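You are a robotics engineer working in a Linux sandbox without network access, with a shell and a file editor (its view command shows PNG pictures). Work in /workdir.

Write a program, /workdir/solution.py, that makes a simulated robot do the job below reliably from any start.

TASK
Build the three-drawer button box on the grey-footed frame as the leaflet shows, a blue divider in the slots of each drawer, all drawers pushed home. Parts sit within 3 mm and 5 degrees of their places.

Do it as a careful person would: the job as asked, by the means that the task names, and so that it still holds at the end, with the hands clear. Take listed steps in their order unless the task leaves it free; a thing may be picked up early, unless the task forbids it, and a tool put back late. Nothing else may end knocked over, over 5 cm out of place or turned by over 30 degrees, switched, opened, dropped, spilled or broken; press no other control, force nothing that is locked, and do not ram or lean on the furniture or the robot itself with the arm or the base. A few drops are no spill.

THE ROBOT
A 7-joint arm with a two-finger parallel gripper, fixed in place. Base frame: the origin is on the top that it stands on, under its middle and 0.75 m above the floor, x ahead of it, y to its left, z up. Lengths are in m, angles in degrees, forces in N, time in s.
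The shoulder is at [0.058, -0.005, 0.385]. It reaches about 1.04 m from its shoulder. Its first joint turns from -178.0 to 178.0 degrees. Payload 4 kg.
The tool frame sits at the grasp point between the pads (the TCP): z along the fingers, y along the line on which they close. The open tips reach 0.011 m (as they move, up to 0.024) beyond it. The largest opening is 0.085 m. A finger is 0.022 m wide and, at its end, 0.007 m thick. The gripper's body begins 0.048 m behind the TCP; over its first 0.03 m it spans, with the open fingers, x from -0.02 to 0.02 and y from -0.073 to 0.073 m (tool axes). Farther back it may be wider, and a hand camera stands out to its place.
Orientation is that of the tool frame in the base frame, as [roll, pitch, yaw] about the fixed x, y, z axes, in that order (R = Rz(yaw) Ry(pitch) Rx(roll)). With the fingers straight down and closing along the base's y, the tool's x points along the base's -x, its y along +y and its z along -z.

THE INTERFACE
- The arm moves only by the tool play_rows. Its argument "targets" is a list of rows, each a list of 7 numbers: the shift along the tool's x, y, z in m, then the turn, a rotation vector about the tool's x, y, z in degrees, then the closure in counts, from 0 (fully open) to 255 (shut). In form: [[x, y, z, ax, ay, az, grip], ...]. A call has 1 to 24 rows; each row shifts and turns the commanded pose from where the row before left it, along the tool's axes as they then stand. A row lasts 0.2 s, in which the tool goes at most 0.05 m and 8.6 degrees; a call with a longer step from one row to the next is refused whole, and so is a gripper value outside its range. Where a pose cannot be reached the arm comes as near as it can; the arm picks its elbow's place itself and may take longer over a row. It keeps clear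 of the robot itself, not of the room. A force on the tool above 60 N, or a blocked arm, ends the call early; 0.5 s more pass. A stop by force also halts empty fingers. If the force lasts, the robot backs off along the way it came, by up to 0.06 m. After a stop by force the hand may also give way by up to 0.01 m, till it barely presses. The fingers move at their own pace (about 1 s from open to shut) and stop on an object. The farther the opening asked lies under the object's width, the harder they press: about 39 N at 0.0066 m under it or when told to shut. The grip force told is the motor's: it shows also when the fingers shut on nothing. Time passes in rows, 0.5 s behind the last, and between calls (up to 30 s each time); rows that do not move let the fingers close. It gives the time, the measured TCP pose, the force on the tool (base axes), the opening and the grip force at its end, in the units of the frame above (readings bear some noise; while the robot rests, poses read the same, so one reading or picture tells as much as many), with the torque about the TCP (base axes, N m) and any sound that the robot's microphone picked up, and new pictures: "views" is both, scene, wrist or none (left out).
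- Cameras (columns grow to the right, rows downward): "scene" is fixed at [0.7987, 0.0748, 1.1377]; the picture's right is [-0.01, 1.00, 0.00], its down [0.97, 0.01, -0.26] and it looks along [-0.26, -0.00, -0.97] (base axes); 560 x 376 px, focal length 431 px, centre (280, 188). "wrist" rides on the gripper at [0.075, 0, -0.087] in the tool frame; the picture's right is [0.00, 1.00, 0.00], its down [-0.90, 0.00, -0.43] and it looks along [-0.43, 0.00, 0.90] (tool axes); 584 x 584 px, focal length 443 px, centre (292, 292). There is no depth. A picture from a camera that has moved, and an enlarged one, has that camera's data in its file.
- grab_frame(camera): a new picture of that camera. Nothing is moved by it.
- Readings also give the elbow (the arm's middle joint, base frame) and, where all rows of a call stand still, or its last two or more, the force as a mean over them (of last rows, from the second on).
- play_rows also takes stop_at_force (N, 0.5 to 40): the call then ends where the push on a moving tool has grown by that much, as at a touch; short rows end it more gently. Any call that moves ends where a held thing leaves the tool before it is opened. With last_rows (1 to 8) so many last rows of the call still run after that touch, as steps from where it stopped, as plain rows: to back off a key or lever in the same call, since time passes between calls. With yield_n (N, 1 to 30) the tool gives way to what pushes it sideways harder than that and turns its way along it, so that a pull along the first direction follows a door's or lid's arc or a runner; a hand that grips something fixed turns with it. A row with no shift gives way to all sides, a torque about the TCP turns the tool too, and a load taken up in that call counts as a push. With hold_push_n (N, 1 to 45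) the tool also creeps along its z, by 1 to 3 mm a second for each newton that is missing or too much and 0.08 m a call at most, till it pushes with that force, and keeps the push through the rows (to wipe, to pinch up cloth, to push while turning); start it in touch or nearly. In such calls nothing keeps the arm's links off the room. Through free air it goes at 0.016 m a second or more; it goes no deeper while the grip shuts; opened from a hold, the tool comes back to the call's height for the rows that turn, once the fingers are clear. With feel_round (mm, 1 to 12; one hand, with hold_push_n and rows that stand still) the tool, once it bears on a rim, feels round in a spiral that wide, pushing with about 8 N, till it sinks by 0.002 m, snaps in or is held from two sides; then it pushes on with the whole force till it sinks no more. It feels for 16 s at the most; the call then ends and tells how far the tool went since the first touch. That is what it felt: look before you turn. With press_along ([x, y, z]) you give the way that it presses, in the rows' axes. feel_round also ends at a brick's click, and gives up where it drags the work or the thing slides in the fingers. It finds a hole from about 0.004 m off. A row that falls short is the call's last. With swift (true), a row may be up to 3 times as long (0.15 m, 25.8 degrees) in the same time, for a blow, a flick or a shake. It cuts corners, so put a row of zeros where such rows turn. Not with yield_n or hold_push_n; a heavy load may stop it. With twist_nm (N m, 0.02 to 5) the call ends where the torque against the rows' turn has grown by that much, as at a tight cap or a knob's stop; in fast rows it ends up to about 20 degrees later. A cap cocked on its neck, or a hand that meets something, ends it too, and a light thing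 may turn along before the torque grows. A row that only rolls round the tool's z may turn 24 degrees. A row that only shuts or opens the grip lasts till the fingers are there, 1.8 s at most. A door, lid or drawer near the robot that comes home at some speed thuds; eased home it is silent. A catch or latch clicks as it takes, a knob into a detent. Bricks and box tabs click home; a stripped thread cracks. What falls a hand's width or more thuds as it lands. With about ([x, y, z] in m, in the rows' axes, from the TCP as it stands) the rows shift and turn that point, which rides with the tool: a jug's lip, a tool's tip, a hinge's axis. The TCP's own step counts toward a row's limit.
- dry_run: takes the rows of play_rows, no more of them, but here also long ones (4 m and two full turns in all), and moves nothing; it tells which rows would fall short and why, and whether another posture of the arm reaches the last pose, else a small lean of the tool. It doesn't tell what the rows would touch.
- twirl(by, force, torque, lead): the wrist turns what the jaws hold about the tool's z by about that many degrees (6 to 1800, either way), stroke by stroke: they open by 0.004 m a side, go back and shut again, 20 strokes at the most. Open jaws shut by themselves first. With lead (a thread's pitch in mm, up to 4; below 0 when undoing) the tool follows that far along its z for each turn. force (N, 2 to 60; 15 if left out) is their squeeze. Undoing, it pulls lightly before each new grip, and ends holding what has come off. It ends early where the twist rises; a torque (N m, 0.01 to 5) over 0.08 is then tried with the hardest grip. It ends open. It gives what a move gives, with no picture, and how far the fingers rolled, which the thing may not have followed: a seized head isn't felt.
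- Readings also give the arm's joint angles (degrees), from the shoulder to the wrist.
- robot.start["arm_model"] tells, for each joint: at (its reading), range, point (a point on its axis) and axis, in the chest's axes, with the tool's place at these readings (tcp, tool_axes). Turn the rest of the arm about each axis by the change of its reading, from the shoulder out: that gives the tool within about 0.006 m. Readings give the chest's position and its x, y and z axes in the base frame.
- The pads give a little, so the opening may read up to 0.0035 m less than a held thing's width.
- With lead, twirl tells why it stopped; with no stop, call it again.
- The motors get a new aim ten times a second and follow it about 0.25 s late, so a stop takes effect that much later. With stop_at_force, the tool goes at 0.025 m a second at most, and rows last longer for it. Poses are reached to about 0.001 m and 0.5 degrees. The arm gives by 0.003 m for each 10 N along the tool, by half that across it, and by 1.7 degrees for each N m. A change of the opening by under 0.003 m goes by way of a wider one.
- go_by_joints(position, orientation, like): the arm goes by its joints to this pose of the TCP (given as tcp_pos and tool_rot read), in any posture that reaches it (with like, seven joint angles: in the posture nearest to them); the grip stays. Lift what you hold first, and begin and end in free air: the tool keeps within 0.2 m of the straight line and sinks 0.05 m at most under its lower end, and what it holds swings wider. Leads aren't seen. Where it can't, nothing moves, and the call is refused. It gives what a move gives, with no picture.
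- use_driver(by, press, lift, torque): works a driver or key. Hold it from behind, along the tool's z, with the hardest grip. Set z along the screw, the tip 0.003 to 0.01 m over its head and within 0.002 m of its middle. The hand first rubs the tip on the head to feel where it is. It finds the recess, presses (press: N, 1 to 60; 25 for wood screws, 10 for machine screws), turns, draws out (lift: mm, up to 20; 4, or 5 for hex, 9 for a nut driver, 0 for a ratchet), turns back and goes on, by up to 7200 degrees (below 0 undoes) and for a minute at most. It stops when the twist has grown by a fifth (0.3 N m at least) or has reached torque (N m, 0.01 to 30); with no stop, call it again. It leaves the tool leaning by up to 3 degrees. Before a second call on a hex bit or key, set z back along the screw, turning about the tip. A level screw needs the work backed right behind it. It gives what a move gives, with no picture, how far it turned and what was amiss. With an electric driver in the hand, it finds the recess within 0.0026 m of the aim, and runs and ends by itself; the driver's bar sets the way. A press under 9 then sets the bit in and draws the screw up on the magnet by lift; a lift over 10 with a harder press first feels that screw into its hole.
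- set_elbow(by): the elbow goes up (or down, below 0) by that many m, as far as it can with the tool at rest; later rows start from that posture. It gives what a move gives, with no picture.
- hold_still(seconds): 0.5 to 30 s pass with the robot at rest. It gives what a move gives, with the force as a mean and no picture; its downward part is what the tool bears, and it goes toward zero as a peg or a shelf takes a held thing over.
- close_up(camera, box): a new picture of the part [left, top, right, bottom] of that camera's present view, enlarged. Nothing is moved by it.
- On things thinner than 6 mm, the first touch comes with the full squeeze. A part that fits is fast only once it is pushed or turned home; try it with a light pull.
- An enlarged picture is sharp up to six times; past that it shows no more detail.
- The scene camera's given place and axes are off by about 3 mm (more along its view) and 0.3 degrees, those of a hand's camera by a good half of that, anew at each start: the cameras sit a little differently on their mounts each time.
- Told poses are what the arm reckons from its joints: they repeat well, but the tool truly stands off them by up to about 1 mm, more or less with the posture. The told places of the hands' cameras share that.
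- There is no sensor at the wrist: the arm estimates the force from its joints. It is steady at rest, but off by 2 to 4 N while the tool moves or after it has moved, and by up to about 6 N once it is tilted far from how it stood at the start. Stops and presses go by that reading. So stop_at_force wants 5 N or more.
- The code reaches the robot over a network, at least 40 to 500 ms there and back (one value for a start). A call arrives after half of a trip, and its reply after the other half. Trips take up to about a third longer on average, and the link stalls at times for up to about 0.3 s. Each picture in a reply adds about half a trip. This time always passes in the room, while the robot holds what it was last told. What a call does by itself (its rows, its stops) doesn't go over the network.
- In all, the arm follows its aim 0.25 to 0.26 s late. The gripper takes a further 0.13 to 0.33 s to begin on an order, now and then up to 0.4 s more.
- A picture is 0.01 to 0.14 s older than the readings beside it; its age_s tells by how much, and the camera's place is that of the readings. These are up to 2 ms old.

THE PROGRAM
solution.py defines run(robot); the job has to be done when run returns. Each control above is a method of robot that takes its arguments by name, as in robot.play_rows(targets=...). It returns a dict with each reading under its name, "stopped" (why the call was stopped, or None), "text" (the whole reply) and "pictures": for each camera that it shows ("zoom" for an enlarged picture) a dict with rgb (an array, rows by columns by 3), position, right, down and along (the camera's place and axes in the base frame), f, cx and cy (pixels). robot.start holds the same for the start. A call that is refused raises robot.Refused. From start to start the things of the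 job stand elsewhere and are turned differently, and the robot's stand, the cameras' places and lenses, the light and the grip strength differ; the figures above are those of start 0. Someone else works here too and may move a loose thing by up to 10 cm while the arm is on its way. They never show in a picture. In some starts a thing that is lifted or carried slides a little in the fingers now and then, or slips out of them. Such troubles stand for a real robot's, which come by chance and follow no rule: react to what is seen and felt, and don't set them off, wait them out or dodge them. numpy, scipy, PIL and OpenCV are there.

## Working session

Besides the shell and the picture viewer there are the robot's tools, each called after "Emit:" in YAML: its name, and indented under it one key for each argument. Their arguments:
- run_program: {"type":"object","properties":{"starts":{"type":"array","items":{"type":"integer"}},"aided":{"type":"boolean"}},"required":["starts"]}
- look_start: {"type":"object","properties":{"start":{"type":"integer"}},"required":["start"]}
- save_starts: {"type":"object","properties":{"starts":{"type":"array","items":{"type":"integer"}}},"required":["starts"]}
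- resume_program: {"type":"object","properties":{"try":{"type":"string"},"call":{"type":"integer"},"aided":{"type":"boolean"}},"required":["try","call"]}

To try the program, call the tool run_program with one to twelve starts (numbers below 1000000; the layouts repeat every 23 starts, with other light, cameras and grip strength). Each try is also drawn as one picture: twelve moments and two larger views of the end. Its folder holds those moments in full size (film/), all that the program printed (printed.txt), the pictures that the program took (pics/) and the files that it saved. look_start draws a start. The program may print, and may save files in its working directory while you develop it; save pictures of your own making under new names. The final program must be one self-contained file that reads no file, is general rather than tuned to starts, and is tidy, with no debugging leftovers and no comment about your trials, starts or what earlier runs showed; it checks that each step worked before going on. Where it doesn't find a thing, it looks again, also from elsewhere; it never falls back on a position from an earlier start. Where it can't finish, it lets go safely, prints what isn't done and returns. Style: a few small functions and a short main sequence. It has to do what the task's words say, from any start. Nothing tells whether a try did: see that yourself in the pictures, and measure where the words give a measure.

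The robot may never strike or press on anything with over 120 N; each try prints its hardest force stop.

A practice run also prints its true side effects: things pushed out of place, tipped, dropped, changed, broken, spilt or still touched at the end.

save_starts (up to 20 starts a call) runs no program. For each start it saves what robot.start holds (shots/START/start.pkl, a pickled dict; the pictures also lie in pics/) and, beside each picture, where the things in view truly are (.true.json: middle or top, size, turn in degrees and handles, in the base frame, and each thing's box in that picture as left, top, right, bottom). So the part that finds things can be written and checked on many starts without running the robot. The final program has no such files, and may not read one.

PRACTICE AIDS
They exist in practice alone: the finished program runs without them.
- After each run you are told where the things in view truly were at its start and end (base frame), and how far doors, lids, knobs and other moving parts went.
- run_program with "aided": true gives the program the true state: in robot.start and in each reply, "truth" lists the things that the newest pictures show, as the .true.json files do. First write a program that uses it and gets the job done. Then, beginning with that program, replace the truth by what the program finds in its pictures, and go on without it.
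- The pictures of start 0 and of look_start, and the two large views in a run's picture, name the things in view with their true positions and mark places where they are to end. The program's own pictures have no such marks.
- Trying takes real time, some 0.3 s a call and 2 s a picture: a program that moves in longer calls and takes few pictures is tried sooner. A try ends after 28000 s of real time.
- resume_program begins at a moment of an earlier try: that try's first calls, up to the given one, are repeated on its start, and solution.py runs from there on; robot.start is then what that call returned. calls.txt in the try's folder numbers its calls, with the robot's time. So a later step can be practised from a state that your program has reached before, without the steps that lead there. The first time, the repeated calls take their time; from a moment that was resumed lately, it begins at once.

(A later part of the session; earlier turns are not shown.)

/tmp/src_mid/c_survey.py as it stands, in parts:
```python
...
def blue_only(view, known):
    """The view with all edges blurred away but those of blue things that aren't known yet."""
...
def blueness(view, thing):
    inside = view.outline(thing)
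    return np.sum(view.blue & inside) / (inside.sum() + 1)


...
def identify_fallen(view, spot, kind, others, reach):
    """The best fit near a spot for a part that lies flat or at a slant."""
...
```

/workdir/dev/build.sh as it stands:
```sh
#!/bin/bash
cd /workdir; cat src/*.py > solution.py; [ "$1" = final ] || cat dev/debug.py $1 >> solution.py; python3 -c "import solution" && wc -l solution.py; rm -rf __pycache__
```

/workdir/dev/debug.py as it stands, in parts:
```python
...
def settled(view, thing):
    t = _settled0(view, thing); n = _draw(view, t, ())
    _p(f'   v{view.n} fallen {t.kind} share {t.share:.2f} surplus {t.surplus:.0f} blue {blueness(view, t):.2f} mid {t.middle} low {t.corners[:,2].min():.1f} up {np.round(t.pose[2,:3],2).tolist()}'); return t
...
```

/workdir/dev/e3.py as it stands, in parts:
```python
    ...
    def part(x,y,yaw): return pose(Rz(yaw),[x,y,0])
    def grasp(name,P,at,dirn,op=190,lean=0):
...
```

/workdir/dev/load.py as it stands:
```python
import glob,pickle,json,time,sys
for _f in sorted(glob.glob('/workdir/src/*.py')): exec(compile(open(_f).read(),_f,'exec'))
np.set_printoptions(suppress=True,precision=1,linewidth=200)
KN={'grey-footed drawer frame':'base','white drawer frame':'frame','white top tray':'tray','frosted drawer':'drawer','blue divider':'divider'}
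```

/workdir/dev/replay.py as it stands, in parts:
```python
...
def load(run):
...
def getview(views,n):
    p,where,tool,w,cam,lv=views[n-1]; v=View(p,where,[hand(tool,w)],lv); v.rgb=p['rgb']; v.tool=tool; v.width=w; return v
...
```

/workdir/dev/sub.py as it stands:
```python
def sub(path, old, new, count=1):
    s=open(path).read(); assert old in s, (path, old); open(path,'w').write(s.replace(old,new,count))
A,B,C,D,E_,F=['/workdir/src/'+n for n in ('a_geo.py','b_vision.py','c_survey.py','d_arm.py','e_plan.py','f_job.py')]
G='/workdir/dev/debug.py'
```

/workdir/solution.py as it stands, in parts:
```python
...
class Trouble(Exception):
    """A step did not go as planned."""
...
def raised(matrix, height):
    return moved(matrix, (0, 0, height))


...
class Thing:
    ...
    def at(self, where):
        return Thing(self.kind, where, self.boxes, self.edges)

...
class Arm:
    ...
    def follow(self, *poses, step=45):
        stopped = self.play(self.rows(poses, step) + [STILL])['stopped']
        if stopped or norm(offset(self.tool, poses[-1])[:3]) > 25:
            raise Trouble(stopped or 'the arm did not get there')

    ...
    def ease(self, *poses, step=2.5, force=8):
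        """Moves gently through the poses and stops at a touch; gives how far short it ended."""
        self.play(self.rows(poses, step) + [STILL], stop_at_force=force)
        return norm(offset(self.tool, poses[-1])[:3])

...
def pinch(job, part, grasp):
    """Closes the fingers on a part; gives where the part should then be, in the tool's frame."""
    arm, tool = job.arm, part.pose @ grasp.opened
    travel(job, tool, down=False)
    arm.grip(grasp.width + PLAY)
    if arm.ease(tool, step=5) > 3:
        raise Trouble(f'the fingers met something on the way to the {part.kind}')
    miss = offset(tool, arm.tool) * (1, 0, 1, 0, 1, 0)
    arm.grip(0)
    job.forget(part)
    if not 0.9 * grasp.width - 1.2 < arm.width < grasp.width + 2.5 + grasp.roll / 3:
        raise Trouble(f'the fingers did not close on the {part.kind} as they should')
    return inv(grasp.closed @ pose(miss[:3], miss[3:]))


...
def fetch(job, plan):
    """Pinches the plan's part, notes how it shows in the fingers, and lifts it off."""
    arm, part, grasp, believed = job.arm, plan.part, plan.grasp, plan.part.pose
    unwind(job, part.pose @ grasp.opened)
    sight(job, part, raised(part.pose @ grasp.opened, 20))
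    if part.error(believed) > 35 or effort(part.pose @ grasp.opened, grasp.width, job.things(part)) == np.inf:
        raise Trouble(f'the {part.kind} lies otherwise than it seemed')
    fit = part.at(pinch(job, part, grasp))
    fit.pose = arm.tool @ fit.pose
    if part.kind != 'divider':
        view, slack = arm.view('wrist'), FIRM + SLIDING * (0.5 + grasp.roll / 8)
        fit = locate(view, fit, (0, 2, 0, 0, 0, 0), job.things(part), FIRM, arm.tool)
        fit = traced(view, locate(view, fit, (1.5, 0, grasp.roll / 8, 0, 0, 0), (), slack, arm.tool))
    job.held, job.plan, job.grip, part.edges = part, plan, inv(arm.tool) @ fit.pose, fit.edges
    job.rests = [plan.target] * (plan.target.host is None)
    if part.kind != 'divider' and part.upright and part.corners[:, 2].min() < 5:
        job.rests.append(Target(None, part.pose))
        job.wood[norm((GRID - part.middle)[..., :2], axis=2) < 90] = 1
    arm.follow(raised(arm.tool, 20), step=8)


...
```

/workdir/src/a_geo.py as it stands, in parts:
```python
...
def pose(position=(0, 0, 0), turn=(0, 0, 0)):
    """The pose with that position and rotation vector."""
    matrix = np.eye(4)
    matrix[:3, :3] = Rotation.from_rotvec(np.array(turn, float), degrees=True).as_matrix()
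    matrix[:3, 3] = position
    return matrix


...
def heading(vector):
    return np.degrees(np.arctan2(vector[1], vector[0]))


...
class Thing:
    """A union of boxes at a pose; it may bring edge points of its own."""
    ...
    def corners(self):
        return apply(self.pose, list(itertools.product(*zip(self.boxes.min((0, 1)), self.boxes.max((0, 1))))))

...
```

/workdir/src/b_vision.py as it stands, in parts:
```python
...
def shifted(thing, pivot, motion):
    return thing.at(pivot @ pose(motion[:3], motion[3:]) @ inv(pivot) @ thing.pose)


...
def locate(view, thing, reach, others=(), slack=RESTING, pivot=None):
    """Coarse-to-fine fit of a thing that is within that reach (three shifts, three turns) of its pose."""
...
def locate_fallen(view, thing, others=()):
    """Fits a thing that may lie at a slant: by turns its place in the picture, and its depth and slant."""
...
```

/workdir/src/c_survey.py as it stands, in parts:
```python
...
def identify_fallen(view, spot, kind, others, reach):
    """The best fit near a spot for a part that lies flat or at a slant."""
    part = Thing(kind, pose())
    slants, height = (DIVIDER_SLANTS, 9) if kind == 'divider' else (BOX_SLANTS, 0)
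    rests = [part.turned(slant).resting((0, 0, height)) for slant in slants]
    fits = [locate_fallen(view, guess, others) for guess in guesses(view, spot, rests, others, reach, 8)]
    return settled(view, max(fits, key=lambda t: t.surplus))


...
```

View /tmp/m114.png

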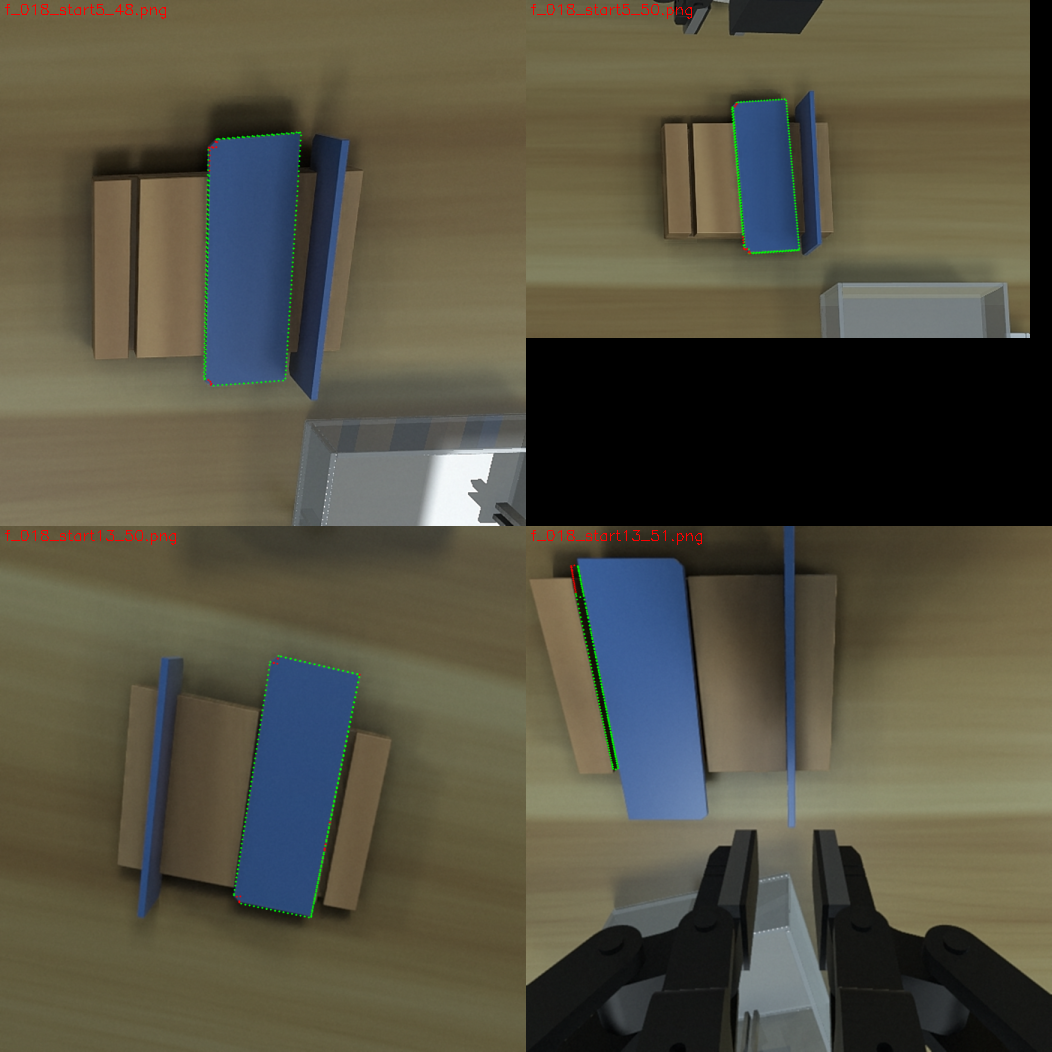

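```bash
cd /workdir && python3 - <<'EOF'
exec(open('dev/sub.py').read())
sub(C,"""    return settled(view, max(fits, key=lambda t: t.surplus))""","""    for fit in fits:
        if fit.corners[:, 2].min() < -25 or kind == 'divider' and blueness(view, fit) < 0.7:
            fit.surplus = -np.inf
    return settled(view, max(fits, key=lambda t: t.surplus))""")
EOF
cat > /tmp/t2.py <<'EOF'
exec(open('/workdir/dev/replay.py').read())
def show(t,v): return f'{t.kind} share {t.share:.2f} surplus {t.surplus:.0f} blue {blueness(v,t):.2f} mid {t.middle} low {t.corners[:,2].min():.1f} up {np.round(t.pose[2,:3],2).tolist()} yaw {heading(t.pose[:3,1]):.1f}'
start,log,views=load('018_start13')
kn=[Thing('divider',pose((662,377,6),(0,0,45)))]; rack=Thing('rack',pose((634,349,0),(0,0,45)))
v=getview(views,50); b=identify_fallen(blue_only(v,kn),np.array([634,349,0.]),'divider',kn,66); print(show(b,v))
v=getview(views,51); rng=np.random.default_rng(0)
for k in range(12):
    g=shifted(b,pose(b.middle),rng.normal(size=6)*[5,5,5,5,5,2]*(k>0))
    fit=locate(v,g,(16,16,12,0,0,7),kn+[rack]); f=settled(v,locate_fallen(v,fit,kn+[rack]))
    print(show(fit,v)); print('     ',show(f,v))
EOF
python3 /tmp/t2.py
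```

```text
divider share 0.97 surplus 113 blue 0.98 mid [627.3 330.4  23.9] low 22.4 up [-1.0, 0.0, 0.0] yaw -45.6
divider share 0.81 surplus 72 blue 0.98 mid [628.1 330.3  21.1] low 19.6 up [-1.0, -0.0, 0.0] yaw -45.6
      divider share 0.80 surplus 70 blue 0.98 mid [628.1 330.3  21. ] low 19.5 up [-1.0, 0.0, 0.0] yaw -45.6
divider share 0.54 surplus 12 blue 0.98 mid [626.4 329.9  17.6] low 9.1 up [-0.99, 0.12, 0.04] yaw -42.9
      divider share 0.83 surplus 77 blue 0.96 mid [628.7 330.7  22.3] low 20.8 up [-1.0, -0.0, 0.0] yaw -46.3
divider share 0.58 surplus 19 blue 0.99 mid [626.7 329.7  18.2] low 12.3 up [-1.0, 0.08, 0.01] yaw -43.9
      divider share 0.80 surplus 70 blue 0.98 mid [628.1 330.3  21. ] low 19.5 up [-1.0, 0.0, 0.0] yaw -45.6
divider share 0.53 surplus 18 blue 0.97 mid [629.4 331.1  25.6] low 19.4 up [-0.99, -0.04, -0.12] yaw -46.2
      divider share 0.79 surplus 68 blue 0.97 mid [628.2 330.4  21.5] low 20.0 up [-1.0, -0.0, 0.0] yaw -46.0
divider share 0.61 surplus 23 blue 0.98 mid [626.8 330.2  18.6] low 12.1 up [-1.0, 0.08, 0.03] yaw -43.5
      divider share 0.85 surplus 82 blue 0.96 mid [628.6 330.6  22.2] low 20.7 up [-1.0, -0.0, 0.0] yaw -46.4
divider share 0.83 surplus 83 blue 0.97 mid [628.9 330.7  23.3] low 18.9 up [-1.0, -0.05, -0.02] yaw -46.9
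      divider share 0.79 surplus 69 blue 0.98 mid [628.1 330.3  21.2] low 19.7 up [-1.0, -0.0, 0.0] yaw -45.7
divider share 0.58 surplus 24 blue 0.91 mid [627.5 334.9  30.4] low 25.2 up [-0.99, -0.01, -0.17] yaw -45.9
      divider share 0.80 surplus 70 blue 0.98 mid [628.1 330.3  21. ] low 19.5 up [-1.0, 0.0, 0.0] yaw -45.6
divider share 0.59 surplus 30 blue 0.92 mid [629.  330.7  25.9] low 18.2 up [-0.99, -0.08, 0.11] yaw -46.5
      divider share 0.58 surplus 27 blue 0.93 mid [629.5 330.9  27.3] low 18.7 up [-0.99, 0.12, -0.03] yaw 133.0
divider share 0.77 surplus 39 blue 0.99 mid [626.6 329.8  17.1] low 10.2 up [-0.99, 0.07, 0.07] yaw -43.9
      divider share 0.80 surplus 70 blue 0.98 mid [628.1 330.3  21. ] low 19.5 up [-1.0, 0.0, 0.0] yaw -45.6
divider share 0.43 surplus -6 blue 0.96 mid [627.8 331.9  23.7] low 18.5 up [-0.99, 0.03, -0.11] yaw -45.5
      divider share 0.84 surplus 79 blue 0.96 mid [628.6 330.5  22.2] low 20.7 up [-1.0, -0.0, 0.0] yaw -46.5
divider share 0.79 surplus 68 blue 0.97 mid [628.1 330.4  20.8] low 17.9 up [-1.0, 0.01, 0.05] yaw -45.7
      divider share 0.86 surplus 83 blue 0.96 mid [628.7 330.6  22.4] low 20.9 up [-1.0, -0.0, 0.0] yaw -46.5
divider share 0.58 surplus 14 blue 0.98 mid [626.1 330.2  16. ] low 4.8 up [-0.98, 0.13, 0.14] yaw -44.0
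      divider share 0.80 surplus 71 blue 0.96 mid [628.6 330.6  22.1] low 20.6 up [-1.0, -0.0, 0.0] yaw -46.2
```

```bash
cd /workdir && python3 - <<'EOF'
exec(open('dev/sub.py').read())
sub(F,"""    if arm.ease(tool, step=5) > 3:
        raise Trouble(f'the fingers met something on the way to the {part.kind}')
""","""    feel = 4 * (grasp.width > 3)        # beside a flat divider, the fingertips feel for what it lies on
    if arm.ease(raised(tool, -feel), step=5) > 3 + 1.5 * feel:
        raise Trouble(f'the fingers met something on the way to the {part.kind}')
    if feel:
        arm.follow(raised(arm.tool, 1.2))
""")
sub(F,"""    fit = part.at(pinch(job, part, grasp))
    fit.pose = arm.tool @ fit.pose
""","""    fit = pinch(job, part, grasp)
""")
sub(F,"""gives where the part should then be, in the tool's frame.\"\"\"""","""gives the part as it should then be.\"\"\"""")
sub(F,"    return inv(grasp.closed @ pose(miss[:3], miss[3:]))","    return part.at(arm.tool @ inv(grasp.closed @ pose(miss[:3], miss[3:])))")
EOF
dev/build.sh; python3 -m pyflakes solution.py 2>&1 | head
```

```text
1379 solution.py
python3.13: No module named pyflakes
```

Emit:
run_program:
  starts: [5,13]

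```text
start 5: the program ran to its end; ended at 607 s after 282 calls; force stops 0; side effects: none; picture: runs/020_start5/film.png
truly, at the start (base frame, m): grey-footed drawer frame middle [0.36, 0.121, 0.033], turned 37.0 degrees; white drawer frame middle [0.221, -0.052, 0.029], turned 43.0 degrees; white drawer frame middle [0.373, -0.113, 0.029], turned 137.0 degrees; white top tray middle [0.266, -0.25, 0.013], turned 126.0 degrees; frosted drawer middle [0.512, 0.248, 0.022], turned -98.0 degrees; blue divider middle [0.606, 0.32, 0.025], turned 45.0 degrees; frosted drawer middle [0.548, -0.028, 0.022], turned -33.0 degrees; blue divider middle [0.634, 0.349, 0.025], turned 45.0 degrees; frosted drawer middle [0.814, 0.335, 0.022], turned 135.0 degrees; blue divider middle [0.662, 0.377, 0.025], turned 45.0 degrees
truly, at the end (base frame, m): grey-footed drawer frame middle [0.358, 0.123, 0.033], turned 37.0 degrees; white drawer frame middle [0.359, 0.122, 0.137], turned 37.0 degrees; white drawer frame middle [0.359, 0.122, 0.087], turned 37.0 degrees; white top tray middle [0.359, 0.123, 0.171], turned -143.0 degrees; frosted drawer middle [0.366, 0.115, 0.084], turned 37.0 degrees; frosted drawer middle [0.365, 0.114, 0.034], turned 37.0 degrees; frosted drawer middle [0.366, 0.115, 0.134], turned 37.0 degrees; leaflet middle [0.311, 0.396, 0.133], turned 36.0 degrees
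-247.8   -1.1] yaw -54.47 tilt -0.07,-0.00
[ 559.0 c256] insert tray pull 0 misses 1 w 2.7 joints [-60.2  46.5   0.8 130.4 -15.5   2.9  21.9]
[ 561.2 c257]    STOP stopped in row 7: the held thing left the tool; the commande [-1.6, -2.2, -0.3] [0.2208, -0.2802, 0.2186] [-50.1, 18.9, 13.4, 125.7, -8.2, 35.7, 15.4]
Step 9: stopped in row 7: the held thing left the tool; the commanded pose is now the measured one
[ 561.2 c257] recover put_back False w 0.0
[ 563.7 c259] attempt 8 tray
[ 563.7 c259] survey {'tray': 1}
[ 567.1 c262]    v81 identify tray share 0.97 surplus 216 blue 0.00 n 422 [ 243.1 -265.4   -0.4] yaw -56.42 tilt 0.04,0.09
[ 567.1 c262] fetch tray [ 243.1 -265.4    0. ] yaw -56.42 tilt -0.00,0.00 at [  0.  -58.5  32. ] down [-0. -0. -1.] roll 0 w 3 cost 1.6 joints [-46.5   4.8  15.7 111.   -2.   63.8   9. ]
[ 575.9 c264]    v82 sight tray share 0.95 n 311 d [-0.3 -0.5 -0.7] [0.08, -0.04, -0.08] [ 242.5 -265.4   -0.7] yaw -56.50 tilt 0.04,0.08
[ 575.9 c264]    fetch error tray 1.1 [-0.3 -0.5 -0.7] [ 0.1 -0.  -0.1]
[ 580.6 c266]    ease 36 left [-0.3  0.   0.2] [0.1 0.  0.1] F [-0.9, -1.2, -0.6]
[ 582.8 c268]    v83 fetch tray share 1.00 n 111 d [-0. -0. -0.] [-0.13, -0.0, 0.01] [ 242.6 -265.4   -0.9] yaw -56.41 tilt 0.04,-0.13
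[ 582.8 c268]    v83 fetch tray share 1.00 n 127 d [-0.1 -0.1  0.1] [-0.02, -0.13, 0.06] [ 242.6 -265.3   -1. ] yaw -56.47 tilt -0.09,-0.15
[ 584.4 c269] insert tray pull 0 misses 1 w 2.7 joints [-65.   46.5   1.4 129.7 -13.2   4.   22.7]
[ 590.8 c271]    v84 in_hand tray share 0.98 n 127 d [ 0. -0.  0.] [-0.18, 0.0, 0.02]  
[ 590.8 c271]    v84 sight frame share 0.80 n 149 d [-0.1  0.1  0.1] [0.09, 0.01, 0.01] [359.1 123.4 107.3] yaw 36.65 tilt -0.12,0.13
[ 594.1 c273]    v85 in_hand tray share 0.92 n 127 d [ 0. -0.  0.] [-0.12, 0.0, 0.01]  
[ 598.7 c276]    ease 14 left [-0.5 -0.1 -1.1] [-0.1 -0.   0.1] F [-0.2, -2.5, 3.4]
[ 599.6 c277]    v86 in_hand tray share 0.85 n 127 d [0. 0. 0.] [0.19, -0.0, -0.06]  
[ 599.6 c277]    insert error tray 0.8 [ 0.3 -0.1  0.4] [ 0.3 -0.   0.1]
[ 599.6 c277] let_go [359.5 123.5 157.7] yaw 36.77 tilt -0.09,0.44 joints [ -2.9  26.9 -19.9 122.4  15.1  33.2   9.1] ideal [ 13.   25.5   0.  122.4   0.   32.4  23.8]
[ 604.6 c280]    v87 sight tray share 0.89 n 322 d [-0.   0.2 -0.4] [0.02, -0.13, -0.06] [359.4 123.6 157.3] yaw 36.71 tilt 0.04,0.45
[ 604.6 c280]    check error tray 0.4 [ 0.3  0.1 -0. ] [ 0.  -0.1  0.1]
[ 604.6 c280] recover put_back True w 18.0
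[ 607.4 c282] END real 679 done 9

start 13: the program ran to its end; ended at 474 s after 218 calls; force stops 0; side effects: pressed on wall workroom front with the arm or base; picture: runs/020_start13/film.png
truly, at the start (base frame, m): grey-footed drawer frame middle [0.383, 0.143, 0.033], turned -51.0 degrees; white drawer frame middle [0.297, 0.001, 0.029], turned 38.0 degrees; white drawer frame middle [0.448, -0.086, 0.029], turned -148.0 degrees; white top tray middle [0.155, -0.174, 0.013], turned -146.0 degrees; frosted drawer middle [0.49, 0.309, 0.022], turned 145.0 degrees; blue divider middle [0.606, 0.32, 0.025], turned 45.0 degrees; frosted drawer middle [0.594, 0.098, 0.022], turned -163.0 degrees; blue divider middle [0.634, 0.349, 0.025], turned 45.0 degrees; frosted drawer middle [0.768, 0.216, 0.022], turned 59.0 degrees; blue divider middle [0.662, 0.377, 0.025], turned 45.0 degrees; leaflet middle [0.282, 0.361, 0.133], turned 43.0 degrees
truly, at the end (base frame, m): grey-footed drawer frame middle [0.386, 0.144, 0.033], turned -50.0 degrees; white drawer frame middle [0.384, 0.143, 0.087], turned -50.0 degrees; white drawer frame middle [0.384, 0.143, 0.137], turned -50.0 degrees; white top tray middle [0.155, -0.174, 0.013], turned -146.0 degrees; frosted drawer middle [0.377, 0.137, 0.084], turned -50.0 degrees; blue divider middle [0.385, 0.142, 0.034], turned 130.0 degrees; frosted drawer middle [0.377, 0.136, 0.034], turned -50.0 degrees; blue divider middle [0.384, 0.143, 0.084], turned -50.0 degrees; frosted drawer middle [0.768, 0.218, 0.022], turned 59.0 degrees; blue divider middle [0.662, 0.377, 0.025], turned 45.0 degrees
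re 0.94 n 239 d [ 0. -0.  0.] [-0.02, 0.0, 0.01]  
[ 437.6 c202]    v58 sight frame share 0.94 n 160 d [-0.2 -0.2  0.1] [-0.0, -0.02, 0.01] [384.3 143.8 107.5] yaw -50.06 tilt -0.37,0.28
[ 439.2 c203]    STOP stopped in row 3: the arm was blocked (forearm on something  [-0.6, 0.7, -2.4] [0.3415, 0.2126, 0.2778] [107.3, 36.6, 75.3, 116.4, -14.4, 51.4, -78.6]
Step 7: stopped in row 3: the arm was blocked (forearm on something outside); the commanded pose is now the measured one
[ 439.2 c203] recover put_back False w 2.9
[ 440.2 c204] attempt 6 drawer
[ 440.2 c204] insert drawer pull 30 misses 0 w 2.9 joints [107.3  36.6  75.3 116.4 -14.4  51.4 -78.6]
[ 442.5 c205]    STOP stopped in row 7: the arm was blocked (forearm on something  [0.2, -0.3, -2.4] [0.3416, 0.2137, 0.2779] [107.3, 36.6, 75.0, 116.3, -14.1, 51.4, -79.0]
Step 7: stopped in row 7: the arm was blocked (forearm on something outside); the commanded pose is now the measured one
[ 442.5 c205] recover put_back False w 2.9
[ 443.5 c206] attempt 6 drawer
[ 443.5 c206] insert drawer pull 30 misses 0 w 2.9 joints [107.3  36.6  75.  116.3 -14.1  51.4 -79. ]
[ 446.5 c208]    v59 in_hand drawer share 0.95 n 239 d [ 0. -0.  0.] [-0.0, 0.0, -0.01]  
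[ 446.5 c208]    v59 sight frame share 0.96 n 161 d [ 0.2  0.3 -0.2] [0.04, 0.04, -0.02] [384.7 143.9 107.3] yaw -50.09 tilt -0.41,0.33
[ 448.1 c209]    STOP stopped in row 3: the arm was blocked (forearm on something  [-0.2, 0.9, -1.2] [0.3414, 0.2151, 0.2801] [107.5, 36.6, 76.1, 116.0, -15.3, 52.1, -77.5]
Step 7: stopped in row 3: the arm was blocked (forearm on something outside); the commanded pose is now the measured one
[ 448.1 c209] recover put_back False w 2.9
[ 449.1 c210] attempt 6 drawer
[ 449.1 c210] insert drawer pull 30 misses 0 w 2.9 joints [107.5  36.6  76.1 116.1 -15.3  52.1 -77.5]
[ 450.9 c211]    STOP stopped in row 5: the arm was blocked (forearm on something  [-0.5, 1.0, -2.7] [0.3414, 0.2138, 0.2776] [107.4, 36.6, 75.8, 116.5, -15.2, 51.3, -78.0]
Step 7: stopped in row 5: the arm was blocked (forearm on something outside); the commanded pose is now the measured one
Not done: drawer, divider, tray
[ 450.9 c211] recover put_back True w 2.9
[ 451.9 c212] set_down w 2.9
[ 470.6 c216]    ease 239 left [-0.3 -1.8 -1.2] [-0.2 -0.3  0.4] F [-2.5, 2.0, 3.0]
[ 470.6 c216] let_go [760.5 221.1   0.2] yaw 58.90 tilt -0.04,-0.03 joints [ -5.3  74.1 -18.9  54.8 -13.6  37.9  71.4] ideal [ 2.5 72.7  0.  54.6  0.  35.2 56.9]
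[ 473.5 c218] END real 552 done 6
```

```bash
cd /workdir; grep -n "Step\|fetch \(dr\|di\|fr\|tr\).* at \|insert .* pull\|let_go\|set_down\|fallen\|REFUSED" runs/020_start13/printed.txt | cut -c1-260; echo; grep -n "Step\|fetch \(dr\|di\|fr\|tr\).* at \|insert .* pull\|let_go\|set_down\|fallen\|REFUSED" runs/020_start5/printed.txt | cut -c1-260
```

```text
18:[  10.0 c11] fetch frame [298.1  -0.1   0. ] yaw 38.25 tilt 0.00,0.00 at [-58.   -7.   42.3] down [-0.3  0.4 -0.9] roll 0 w 3 cost 6.2 joints [-10.1 -10.9   0.2 113.2  -0.9  52.6   2. ] DETOUR to [ 348. -260.    0.] yaw 0.00 tilt 0.00,0.00
24:[  64.9 c19] set_down w 4.1
27:[  76.1 c22] let_go [ 348. -260.    0.] yaw 0.00 tilt 0.00,0.00 joints [-55.6  58.8   9.3  98.8 -27.   54.2  -5.9] ideal [-61.   58.5   0.   99.3   0.   49.4 -29.4]
29:[  77.3 c23] fetch drawer [597.6  87.9   0. ] yaw -163.39 tilt -0.00,0.00 at [ 37.  -56.5  44. ] down [ 0. -0. -1.] roll 0 w 3 cost 3.3 joints [-55.6  58.8   9.2  98.8 -27.   54.2  -5.9]
35:[  95.0 c31] insert drawer pull 30 misses 0 w 2.9 joints [12.6 52.9 -4.  94.4  5.3 33.4 -2.9]
42:[ 119.4 c41] let_go [383.4 141.6  12.1] yaw -50.46 tilt 0.24,0.09 joints [ 11.5  45.5  -4.  132.2  56.    3.9  59.2] ideal [ 15.5  45.4   0.  131.8   0.    2.7 113.9]
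44:[ 124.5 c44]    v17 fallen drawer share 0.84 surplus 107 blue 0.00 mid [376.4 135.4  33.5] low 12.0 up [0.0, -0.0, 1.0]
48:[ 124.5 c44] fetch divider [607.6 319.2   6. ] yaw -135.04 tilt -0.00,0.00 at [ 0.  0. 41.] down [-0. -0. -1.] roll 0 w 3 cost 2.7 joints [  5.4  38.8 -26.8 125.1  42.8  25.3  62.6]
52:[ 142.1 c51] insert divider pull 0 misses 0 w 2.9 joints [ 34.5  64.9   9.8  61.9 -11.2  54.1 -68.3]
61:[ 162.0 c61] let_go [384.1 141.5  14.7] yaw -50.43 tilt 0.21,-0.09 joints [ 21.3  46.5  -3.5 124.4  18.6   9.7  -2.6] ideal [ 24.7  46.5   0.  123.8   0.    9.7  14.9]
66:[ 166.9 c64] fetch frame [ 348. -260.    0.] yaw 0.00 tilt 0.00,0.00 at [ 0.  58.5 40. ] down [ 0. -0. -1.] roll 0 w 3 cost 1.1 joints [ 23.7  27.8  -9.3 132.5  13.8  20.6  -5.3]
72:[ 181.8 c71] insert frame pull 0 misses 0 w 2.9 joints [-38.   45.6  -3.6 124.8  13.7  10.   21.6]
80:[ 197.1 c80] let_go [383.7 143.   57.7] yaw -50.36 tilt -0.10,-0.13 joints [ 34.1  42.   12.  113.9 -18.6  26.1 -58.9] ideal [ 26.4  42.    0.  112.8   0.   25.3 -76.9]
84:[ 202.1 c83] fetch drawer [485.3 303.3  -0.1] yaw 144.77 tilt 0.09,-0.60 at [ 37.  -56.5  44. ] down [ 0.  0. -1.] roll 0 w 3 cost 2.9 joints [ 35.5  29.8  15.6 121.3 -15.3  30.9 -59.2]
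90:[ 216.3 c90] insert drawer pull 30 misses 0 w 2.9 joints [ 47.   58.   11.6  80.8 -14.8  42.8 -64.7]
94:Step 4: the drawer has moved in the fingers
96:[ 230.0 c96] set_down w 2.9
98:[ 248.2 c101] let_go [484.4 302.6   0.2] yaw 144.76 tilt 0.41,-0.28 joints [ 43.7  59.3   4.3  80.7  -5.2  40.  -72.6] ideal [ 41.7  59.8   0.   79.4   0.   40.6 -76.8]
100:[ 249.8 c102] fetch drawer [484.4 302.6   0.2] yaw 144.76 tilt 0.41,-0.28 at [ 37.  -56.5  44. ] down [-0.  0. -1.] roll 0 w 3 cost 2.9 joints [ 43.8  59.3   4.4  80.8  -5.2  39.9 -72.6]
106:[ 263.8 c109] insert drawer pull 30 misses 0 w 2.9 joints [ 43.6  58.    5.   80.3  -7.   42.1 -70.9]
113:[ 290.2 c120] let_go [383.4 143.1  62.9] yaw -50.27 tilt -0.48,0.13 joints [ -4.7  39.8 -25.2 130.9  52.3  19.6  63.7] ideal [ 14.7  36.6   0.  131.1   0.   12.5 114.8]
118:[ 295.2 c123] fetch divider [636.  347.2   6. ] yaw 44.93 tilt 0.00,0.00 at [ 0.  0. 41.] down [ 0.  0. -1.] roll 0 w 3 cost 2.7 joints [ -4.5  34.7 -39.6 122.5  37.7  35.6  67.5]
122:[ 308.9 c129] insert divider pull 0 misses 0 w 2.9 joints [ 19.7  74.9 -36.1  47.5  38.5  66.3  86.7]
131:[ 329.1 c139] let_go [383.9 142.8  64.8] yaw -50.46 tilt 0.15,-0.07 joints [ 16.   39.1 -10.7 124.   22.4  18.7  -6.1] ideal [ 24.7  38.5   0.  123.7   0.   17.8  14.9]
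136:[ 334.8 c142] fetch frame [447.5 -87.1  -0.5] yaw -147.72 tilt 0.22,0.26 at [ 0.  58.5 40. ] down [-0. -0. -1.] roll 0 w 3 cost 1.1 joints [ -5.3  29.7 -20.8 112.7  16.2  40.3  14.2]
142:[ 347.9 c149] insert frame pull 0 misses 0 w 2.9 joints [-25.9  50.2 -11.7 107.5  22.6  24.5  29.7]
151:[ 364.1 c158] let_go [385.2 143.1 109.8] yaw -50.26 tilt 0.24,0.09 joints [ -0.8  43.4 -40.3 111.   42.1  42.   64.9] ideal [ 26.8  36.    0.  111.2   0.   33.1 103.1]
155:[ 369.0 c161] fetch drawer [761.8 220.1   0.6] yaw 58.84 tilt 0.00,0.05 at [-41.  -56.5  52.3] down [ 0.3  0.4 -0.9] roll 0 w 3 cost 9.9 joints [ -3.6  31.5 -48.2 118.1  33.5  45.4  64.7]
161:[ 384.2 c168] insert drawer pull 30 misses 0 w 2.9 joints [-11.2  75.4 -35.7  55.3  12.3  38.7  55.4]
165:Step 7: stopped in row 3: the arm was blocked (forearm on something outside); the commanded pose is now the measured one
168:[ 394.4 c172] insert drawer pull 30 misses 0 w 2.9 joints [107.6  36.5  75.3 116.  -14.3  51.8 -78.2]
170:Step 7: stopped in row 6: the arm was blocked (forearm on something outside); the commanded pose is now the measured one
173:[ 397.4 c174] insert drawer pull 30 misses 0 w 2.9 joints [107.4  36.6  74.7 115.8 -14.4  52.1 -78.6]
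175:Step 7: stopped in row 6: the arm was blocked (forearm on something outside); the commanded pose is now the measured one
178:[ 400.4 c176] insert drawer pull 30 misses 0 w 2.9 joints [107.4  36.6  74.9 116.1 -14.2  51.6 -79. ]
180:Step 7: stopped in row 7: the arm was blocked (forearm on something outside); the commanded pose is now the measured one
183:[ 403.7 c178] insert drawer pull 30 misses 0 w 2.9 joints [107.2  36.7  74.5 115.9 -13.8  51.8 -79.1]
187:Step 7: stopped in row 3: the arm was blocked (forearm on something outside); the commanded pose is now the measured one
190:[ 409.4 c182] insert drawer pull 30 misses 0 w 2.9 joints [107.4  36.6  75.2 116.3 -14.3  51.6 -78.8]
194:Step 7: stopped in row 3: the arm was blocked (forearm on something outside); the commanded pose is now the measured one
197:[ 414.9 c186] insert drawer pull 30 misses 0 w 2.9 joints [107.4  36.6  75.3 116.2 -14.4  51.6 -78.5]
199:Step 7: stopped in row 6: the arm was blocked (forearm on something outside); the commanded pose is now the measured one
202:[ 418.0 c188] insert drawer pull 30 misses 0 w 2.9 joints [107.3  36.6  75.1 115.9 -14.5  51.8 -78.8]
206:Step 7: stopped in row 3: the arm was blocked (forearm on something outside); the commanded pose is now the measured one
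209:[ 423.6 c192] insert drawer pull 30 misses 0 w 2.9 joints [107.4  36.6  75.3 116.2 -14.5  51.7 -78.5]
213:Step 7: stopped in row 3: the arm was blocked (forearm on something outside); the commanded pose is now the measured one
216:[ 429.2 c196] insert drawer pull 30 misses 0 w 2.9 joints [107.4  36.6  75.2 116.3 -14.6  51.5 -78.5]
220:Step 7: stopped in row 2: the arm was blocked (forearm on something outside); the commanded pose is now the measured one
223:[ 434.6 c200] insert drawer pull 30 misses 0 w 2.9 joints [107.3  36.6  75.  116.3 -14.4  51.3 -78.6]
227:Step 7: stopped in row 3: the arm was blocked (forearm on something outside); the commanded pose is now the measured one
230:[ 440.2 c204] insert drawer pull 30 misses 0 w 2.9 joints [107.3  36.6  75.3 116.4 -14.4  51.4 -78.6]
232:Step 7: stopped in row 7: the arm was blocked (forearm on something outside); the commanded pose is now the measured one
235:[ 443.5 c206] insert drawer pull 30 misses 0 w 2.9 joints [107.3  36.6  75.  116.3 -14.1  51.4 -79. ]
239:Step 7: stopped in row 3: the arm was blocked (forearm on something outside); the commanded pose is now the measured one
242:[ 449.1 c210] insert drawer pull 30 misses 0 w 2.9 joints [107.5  36.6  76.1 116.1 -15.3  52.1 -77.5]
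244:Step 7: stopped in row 5: the arm was blocked (forearm on something outside); the commanded pose is now the measured one
247:[ 451.9 c212] set_down w 2.9
249:[ 470.6 c216] let_go [760.5 221.1   0.2] yaw 58.90 tilt -0.04,-0.03 joints [ -5.3  74.1 -18.9  54.8 -13.6  37.9  71.4] ideal [ 2.5 72.7  0.  54.6  0.  35.2 56.9]

25:[  30.2 c18] fetch drawer [547.9 -16.7   0. ] yaw -32.82 tilt -0.00,0.00 at [-37.  -56.5  44. ] down [-0. -0. -1.] roll 0 w 3 cost 2.2 joints [ -5.9 -10.8   2.  113.2  -0.5  52.7   1.7]
29:Step 1: the fingers did not close on the drawer as they should
34:[  53.2 c29] fetch drawer [583.3  55.5   0. ] yaw -28.73 tilt -0.00,0.00 at [-37.  -56.5  44. ] down [-0. -0. -1.] roll 0 w 3 cost 2.2 joints [ -7.7  33.8  -1.6 106.8   1.   39.5 -26.8]
40:[  69.2 c36] insert drawer pull 30 misses 0 w 2.7 joints [  2.   50.2  -1.  103.3   1.   26.5 -31.8]
42:Step 1: the drawer has moved in the fingers
44:[  75.6 c39] set_down w 2.7
46:[  87.8 c42] let_go [582.8  55.8  -0.8] yaw -28.66 tilt -0.21,0.12 joints [  3.2  52.1   0.  103.9   1.1  23.1 -32.5] ideal [  4.   52.2   0.  103.5   0.   23.4 -32.3]
48:[  89.5 c43] fetch drawer [582.8  55.8  -0.8] yaw -28.66 tilt -0.21,0.12 at [-37.  -56.5  44. ] down [-0.  0. -1.] roll 0 w 3 cost 2.2 joints [  3.3  52.1   0.1 104.    1.1  23.  -32.6]
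54:[ 103.6 c50] insert drawer pull 30 misses 0 w 2.7 joints [  2.7  50.4  -0.1 102.9   0.1  26.9 -31. ]
61:[ 127.5 c60] let_go [360.9 120.3  11.6] yaw 36.43 tilt -0.00,0.39 joints [  8.4  45.7  -1.2 133.   26.6   1.3   1.3] ideal [ 10.4  45.7   0.  132.6   0.    1.5  26.6]
66:[ 132.8 c63] fetch divider [601.  330.3   6. ] yaw -134.46 tilt -0.00,0.00 at [ 0.  0. 41.] down [-0. -0. -1.] roll 0 w 3 cost 2.7 joints [ 13.1  35.7 -10.4 128.1  20.   17.4  -3.6]
70:[ 147.6 c69] insert divider pull 0 misses 0 w 2.7 joints [ 33.4  64.9   7.   61.9  -8.2  53.5 -70.6]
79:[ 167.1 c79] let_go [360.3 121.8  14. ] yaw -143.14 tilt -0.17,-0.14 joints [ 21.9  45.8   0.5 130.3  -8.5   3.7 -66.2] ideal [ 22.5  45.9   0.  129.6   0.    4.3 -75.6]
84:[ 172.5 c82] fetch frame [ 372.5 -113.9   -2.1] yaw 136.90 tilt 0.06,0.07 at [-58.   -3.6  42. ] down [-0.2 -0.2 -1. ] roll 0 w 3 cost 2.3 joints [ 27.   37.3   4.8 120.9  -8.6  22.  -68.4]
90:[ 188.8 c89] insert frame pull 0 misses 0 w 4.0 joints [-20.   50.7 -10.9 110.9  40.7  33.9  22.4]
98:[ 204.9 c98] let_go [359.6 122.2  57.2] yaw 36.68 tilt 0.07,0.23 joints [ -6.3  40.5 -12.9 133.5 -16.9  15.6 -40.9] ideal [  4.5  39.5   0.  133.4   0.   15.2 -57.8]
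102:[ 210.2 c101] fetch drawer [521.8 251.1  -3.1] yaw -97.64 tilt -0.61,-0.22 at [-37.  -56.5  44. ] down [-0.  0. -1.] roll 0 w 3 cost 2.5 joints [ -5.1  28.2  -9.2 118.1 -12.4  43.1 -47. ]
104:[ 216.7 c103]    v40 fallen drawer share 0.89 surplus 157 blue 0.00 mid [512.2 249.4  20.5] low -1.0 up [-0.0, 0.0, 1.0]
109:[ 226.6 c109] insert drawer pull 30 misses 0 w 2.7 joints [  43.4   53.3   13.3   95.2  -19.8   33.9 -116.8]
116:[ 253.4 c120] let_go [360.9 121.8  61.7] yaw 36.36 tilt -0.02,0.11 joints [  4.1  37.   -7.3 132.6  21.4  11.2   5.7] ideal [ 10.6  36.7   0.  132.3   0.   10.9  26.1]
121:[ 258.9 c123] fetch divider [630.  354.8   6. ] yaw -135.01 tilt -0.00,0.00 at [ 0.  0. 41.] down [-0. -0. -1.] roll 0 w 3 cost 2.7 joints [  9.6  28.4 -14.8 126.1  14.8  26.9   0.7]
125:[ 272.7 c129] insert divider pull 0 misses 0 w 2.7 joints [ 33.7  70.3   7.6  48.7  -8.8  61.5 -72. ]
134:[ 292.9 c139] let_go [361.1 122.2  63.9] yaw -143.40 tilt 0.05,-0.11 joints [ 23.7  37.    3.  129.8  -9.6  13.5 -65.4] ideal [ 22.4  37.2   0.  129.    0.   13.8 -75.8]
139:[ 298.2 c142] fetch frame [220.8 -51.1  -1.3] yaw 42.71 tilt 0.10,0.22 at [58.  -7.  42.3] down [-0.3  0.4 -0.9] roll 0 w 3 cost 3.1 joints [ 22.1  12.4   8.2 141.7  -4.9  26.3 -63.1]
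145:[ 312.1 c149] insert frame pull 0 misses 0 w 4.0 joints [-28.9  52.8  -8.4 126.1 -11.1  29.6 -13.8]
152:[ 327.2 c158] let_go [359.9 123.1 108. ] yaw 36.56 tilt -0.43,0.04 joints [ -5.1  44.8 -13.  106.2 -21.8  48.8 -41.7] ideal [  4.4  43.9   0.  106.    0.   47.9 -57.6]
156:[ 333.1 c161] fetch drawer [807.3 330.2   0.1] yaw 134.72 tilt 0.17,-0.09 at [53.5  7.  46.3] down [ 0.4  0.4 -0.9] roll 0 w 3 cost 4.9 joints [-12.5  31.9 -10.8 105.4 -18.9  64.4 -39.6] DETOUR to [533.6  66.4   0. ] yaw 45.00 tilt 0.00,0.00
162:[ 356.3 c169] set_down w 2.7
164:[ 365.5 c171] let_go [533.6  66.4   0. ] yaw 45.00 tilt 0.00,0.00 joints [ 52.7  63.3  36.8 104.9 -11.8  12.3 -69.3] ideal [ 29.4  57.7   0.  103.    0.   10.7 -74.6]
166:[ 366.7 c172] fetch drawer [533.6  66.4   0. ] yaw 45.00 tilt 0.00,0.00 at [-37.  -56.5  44. ] down [ 0. -0. -1.] roll 0 w 3 cost 2.1 joints [ 52.7  63.3  36.8 104.9 -11.8  12.3 -69.3]
168:[ 373.6 c174]    v59 fallen drawer share 0.83 surplus 133 blue 0.00 mid [540.7  60.7  20.5] low -1.0 up [0.0, -0.0, 1.0]
173:[ 382.4 c179] insert drawer pull 30 misses 0 w 2.7 joints [-4.9 52.2 -7.2 98.2 10.7 30.1 36. ]
175:Step 7: the drawer has moved in the fingers
177:[ 389.2 c182] set_down w 2.7
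180:[ 405.6 c186] let_go [534.4  67.1  -1. ] yaw 44.78 tilt 0.04,-0.03 joints [-4.2 52.2 -6.3 97.9  9.5 30.3 36.9] ideal [ 0.6 52.   0.  97.6  0.  30.3 44.3]
182:[ 406.9 c187] fetch drawer [534.4  67.1  -1. ] yaw 44.78 tilt 0.04,-0.03 at [-37.  -56.5  44. ] down [ 0.  0. -1.] roll 0 w 3 cost 2.1 joints [-4.1 52.2 -6.3 98.1  9.5 30.2 36.9]
184:[ 411.7 c189]    v62 fallen drawer share 0.84 surplus 136 blue 0.00 mid [540.9  61.5  20.6] low -0.9 up [-0.0, -0.0, 1.0]
189:[ 420.5 c194] insert drawer pull 30 misses 0 w 2.7 joints [-4.3 52.1 -7.2 97.9 11.5 30.8 34.8]
196:[ 444.8 c204] let_go [360.8 122.5 111.9] yaw 36.43 tilt 0.11,0.09 joints [  3.6  27.2  -7.2 132.2   7.6  19.6  19.3] ideal [ 10.2  27.    0.  131.9   0.   19.7  26.3]
201:[ 450.1 c207] fetch divider [658.4 383.    6. ] yaw 45.04 tilt 0.00,0.00 at [ 0.   3.6 43. ] down [ 0.2 -0.2 -1. ] roll 0 w 3 cost 5.1 joints [  7.4  10.4 -12.5 128.    2.6  40.4  14.8]
205:[ 464.3 c213] insert divider pull 0 misses 0 w 2.7 joints [ 33.5  77.4 -20.7  36.3  38.   70.   82.7]
214:[ 488.4 c224] let_go [360.5 123.9 114. ] yaw -143.70 tilt -0.73,-0.29 joints [  7.7  31.9  -1.5 123.5 -23.5  33.5 -41.8] ideal [  9.7  32.1   0.  123.1   0.   31.4 -63.2]
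219:[ 493.5 c227] fetch tray [ 264.6 -249.2   -2.5] yaw -54.52 tilt -0.07,-0.07 at [  0.  -58.5  32. ] down [-0.  0. -1.] roll 0 w 3 cost 1.7 joints [ 13.5  27.4   1.7 111.8 -19.2  49.  -51.8]
221:[ 499.9 c229]    v73 fallen tray share 0.97 surplus 159 blue 0.00 mid [ 266.3 -249.3   12.3] low -0.7 up [0.0, 0.0, 1.0]
226:[ 508.9 c234] insert tray pull 0 misses 0 w 2.7 joints [-59.9  46.4   1.5 129.8 -14.1   4.   20.5]
232:Step 9: the tray has moved in the fingers
234:[ 527.1 c244] set_down w 2.7
237:[ 545.5 c248] let_go [ 266.3 -249.3   -0.7] yaw -54.35 tilt 0.00,0.00 joints [-60.9  49.9   0.  129.4 -16.1   1.   22.7] ideal [-60.   50.    0.  130.    0.    0.4   5.6]
239:[ 546.7 c249] fetch tray [ 266.3 -249.3   -0.7] yaw -54.35 tilt 0.00,0.00 at [  0.  -58.5  32. ] down [ 0.  0. -1.] roll 0 w 3 cost 1.7 joints [-60.9  50.    0.  129.5 -16.1   0.8  22.7]
245:[ 559.0 c256] insert tray pull 0 misses 1 w 2.7 joints [-60.2  46.5   0.8 130.4 -15.5   2.9  21.9]
247:Step 9: stopped in row 7: the held thing left the tool; the commanded pose is now the measured one
252:[ 567.1 c262] fetch tray [ 243.1 -265.4    0. ] yaw -56.42 tilt -0.00,0.00 at [  0.  -58.5  32. ] down [-0. -0. -1.] roll 0 w 3 cost 1.6 joints [-46.5   4.8  15.7 111.   -2.   63.8   9. ]
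258:[ 584.4 c269] insert tray pull 0 misses 1 w 2.7 joints [-65.   46.5   1.4 129.7 -13.2   4.   22.7]
265:[ 599.6 c277] let_go [359.5 123.5 157.7] yaw 36.77 tilt -0.09,0.44 joints [ -2.9  26.9 -19.9 122.4  15.1  33.2   9.1] ideal [ 13.   25.5   0.  122.4   0.   32.4  23.8]
```

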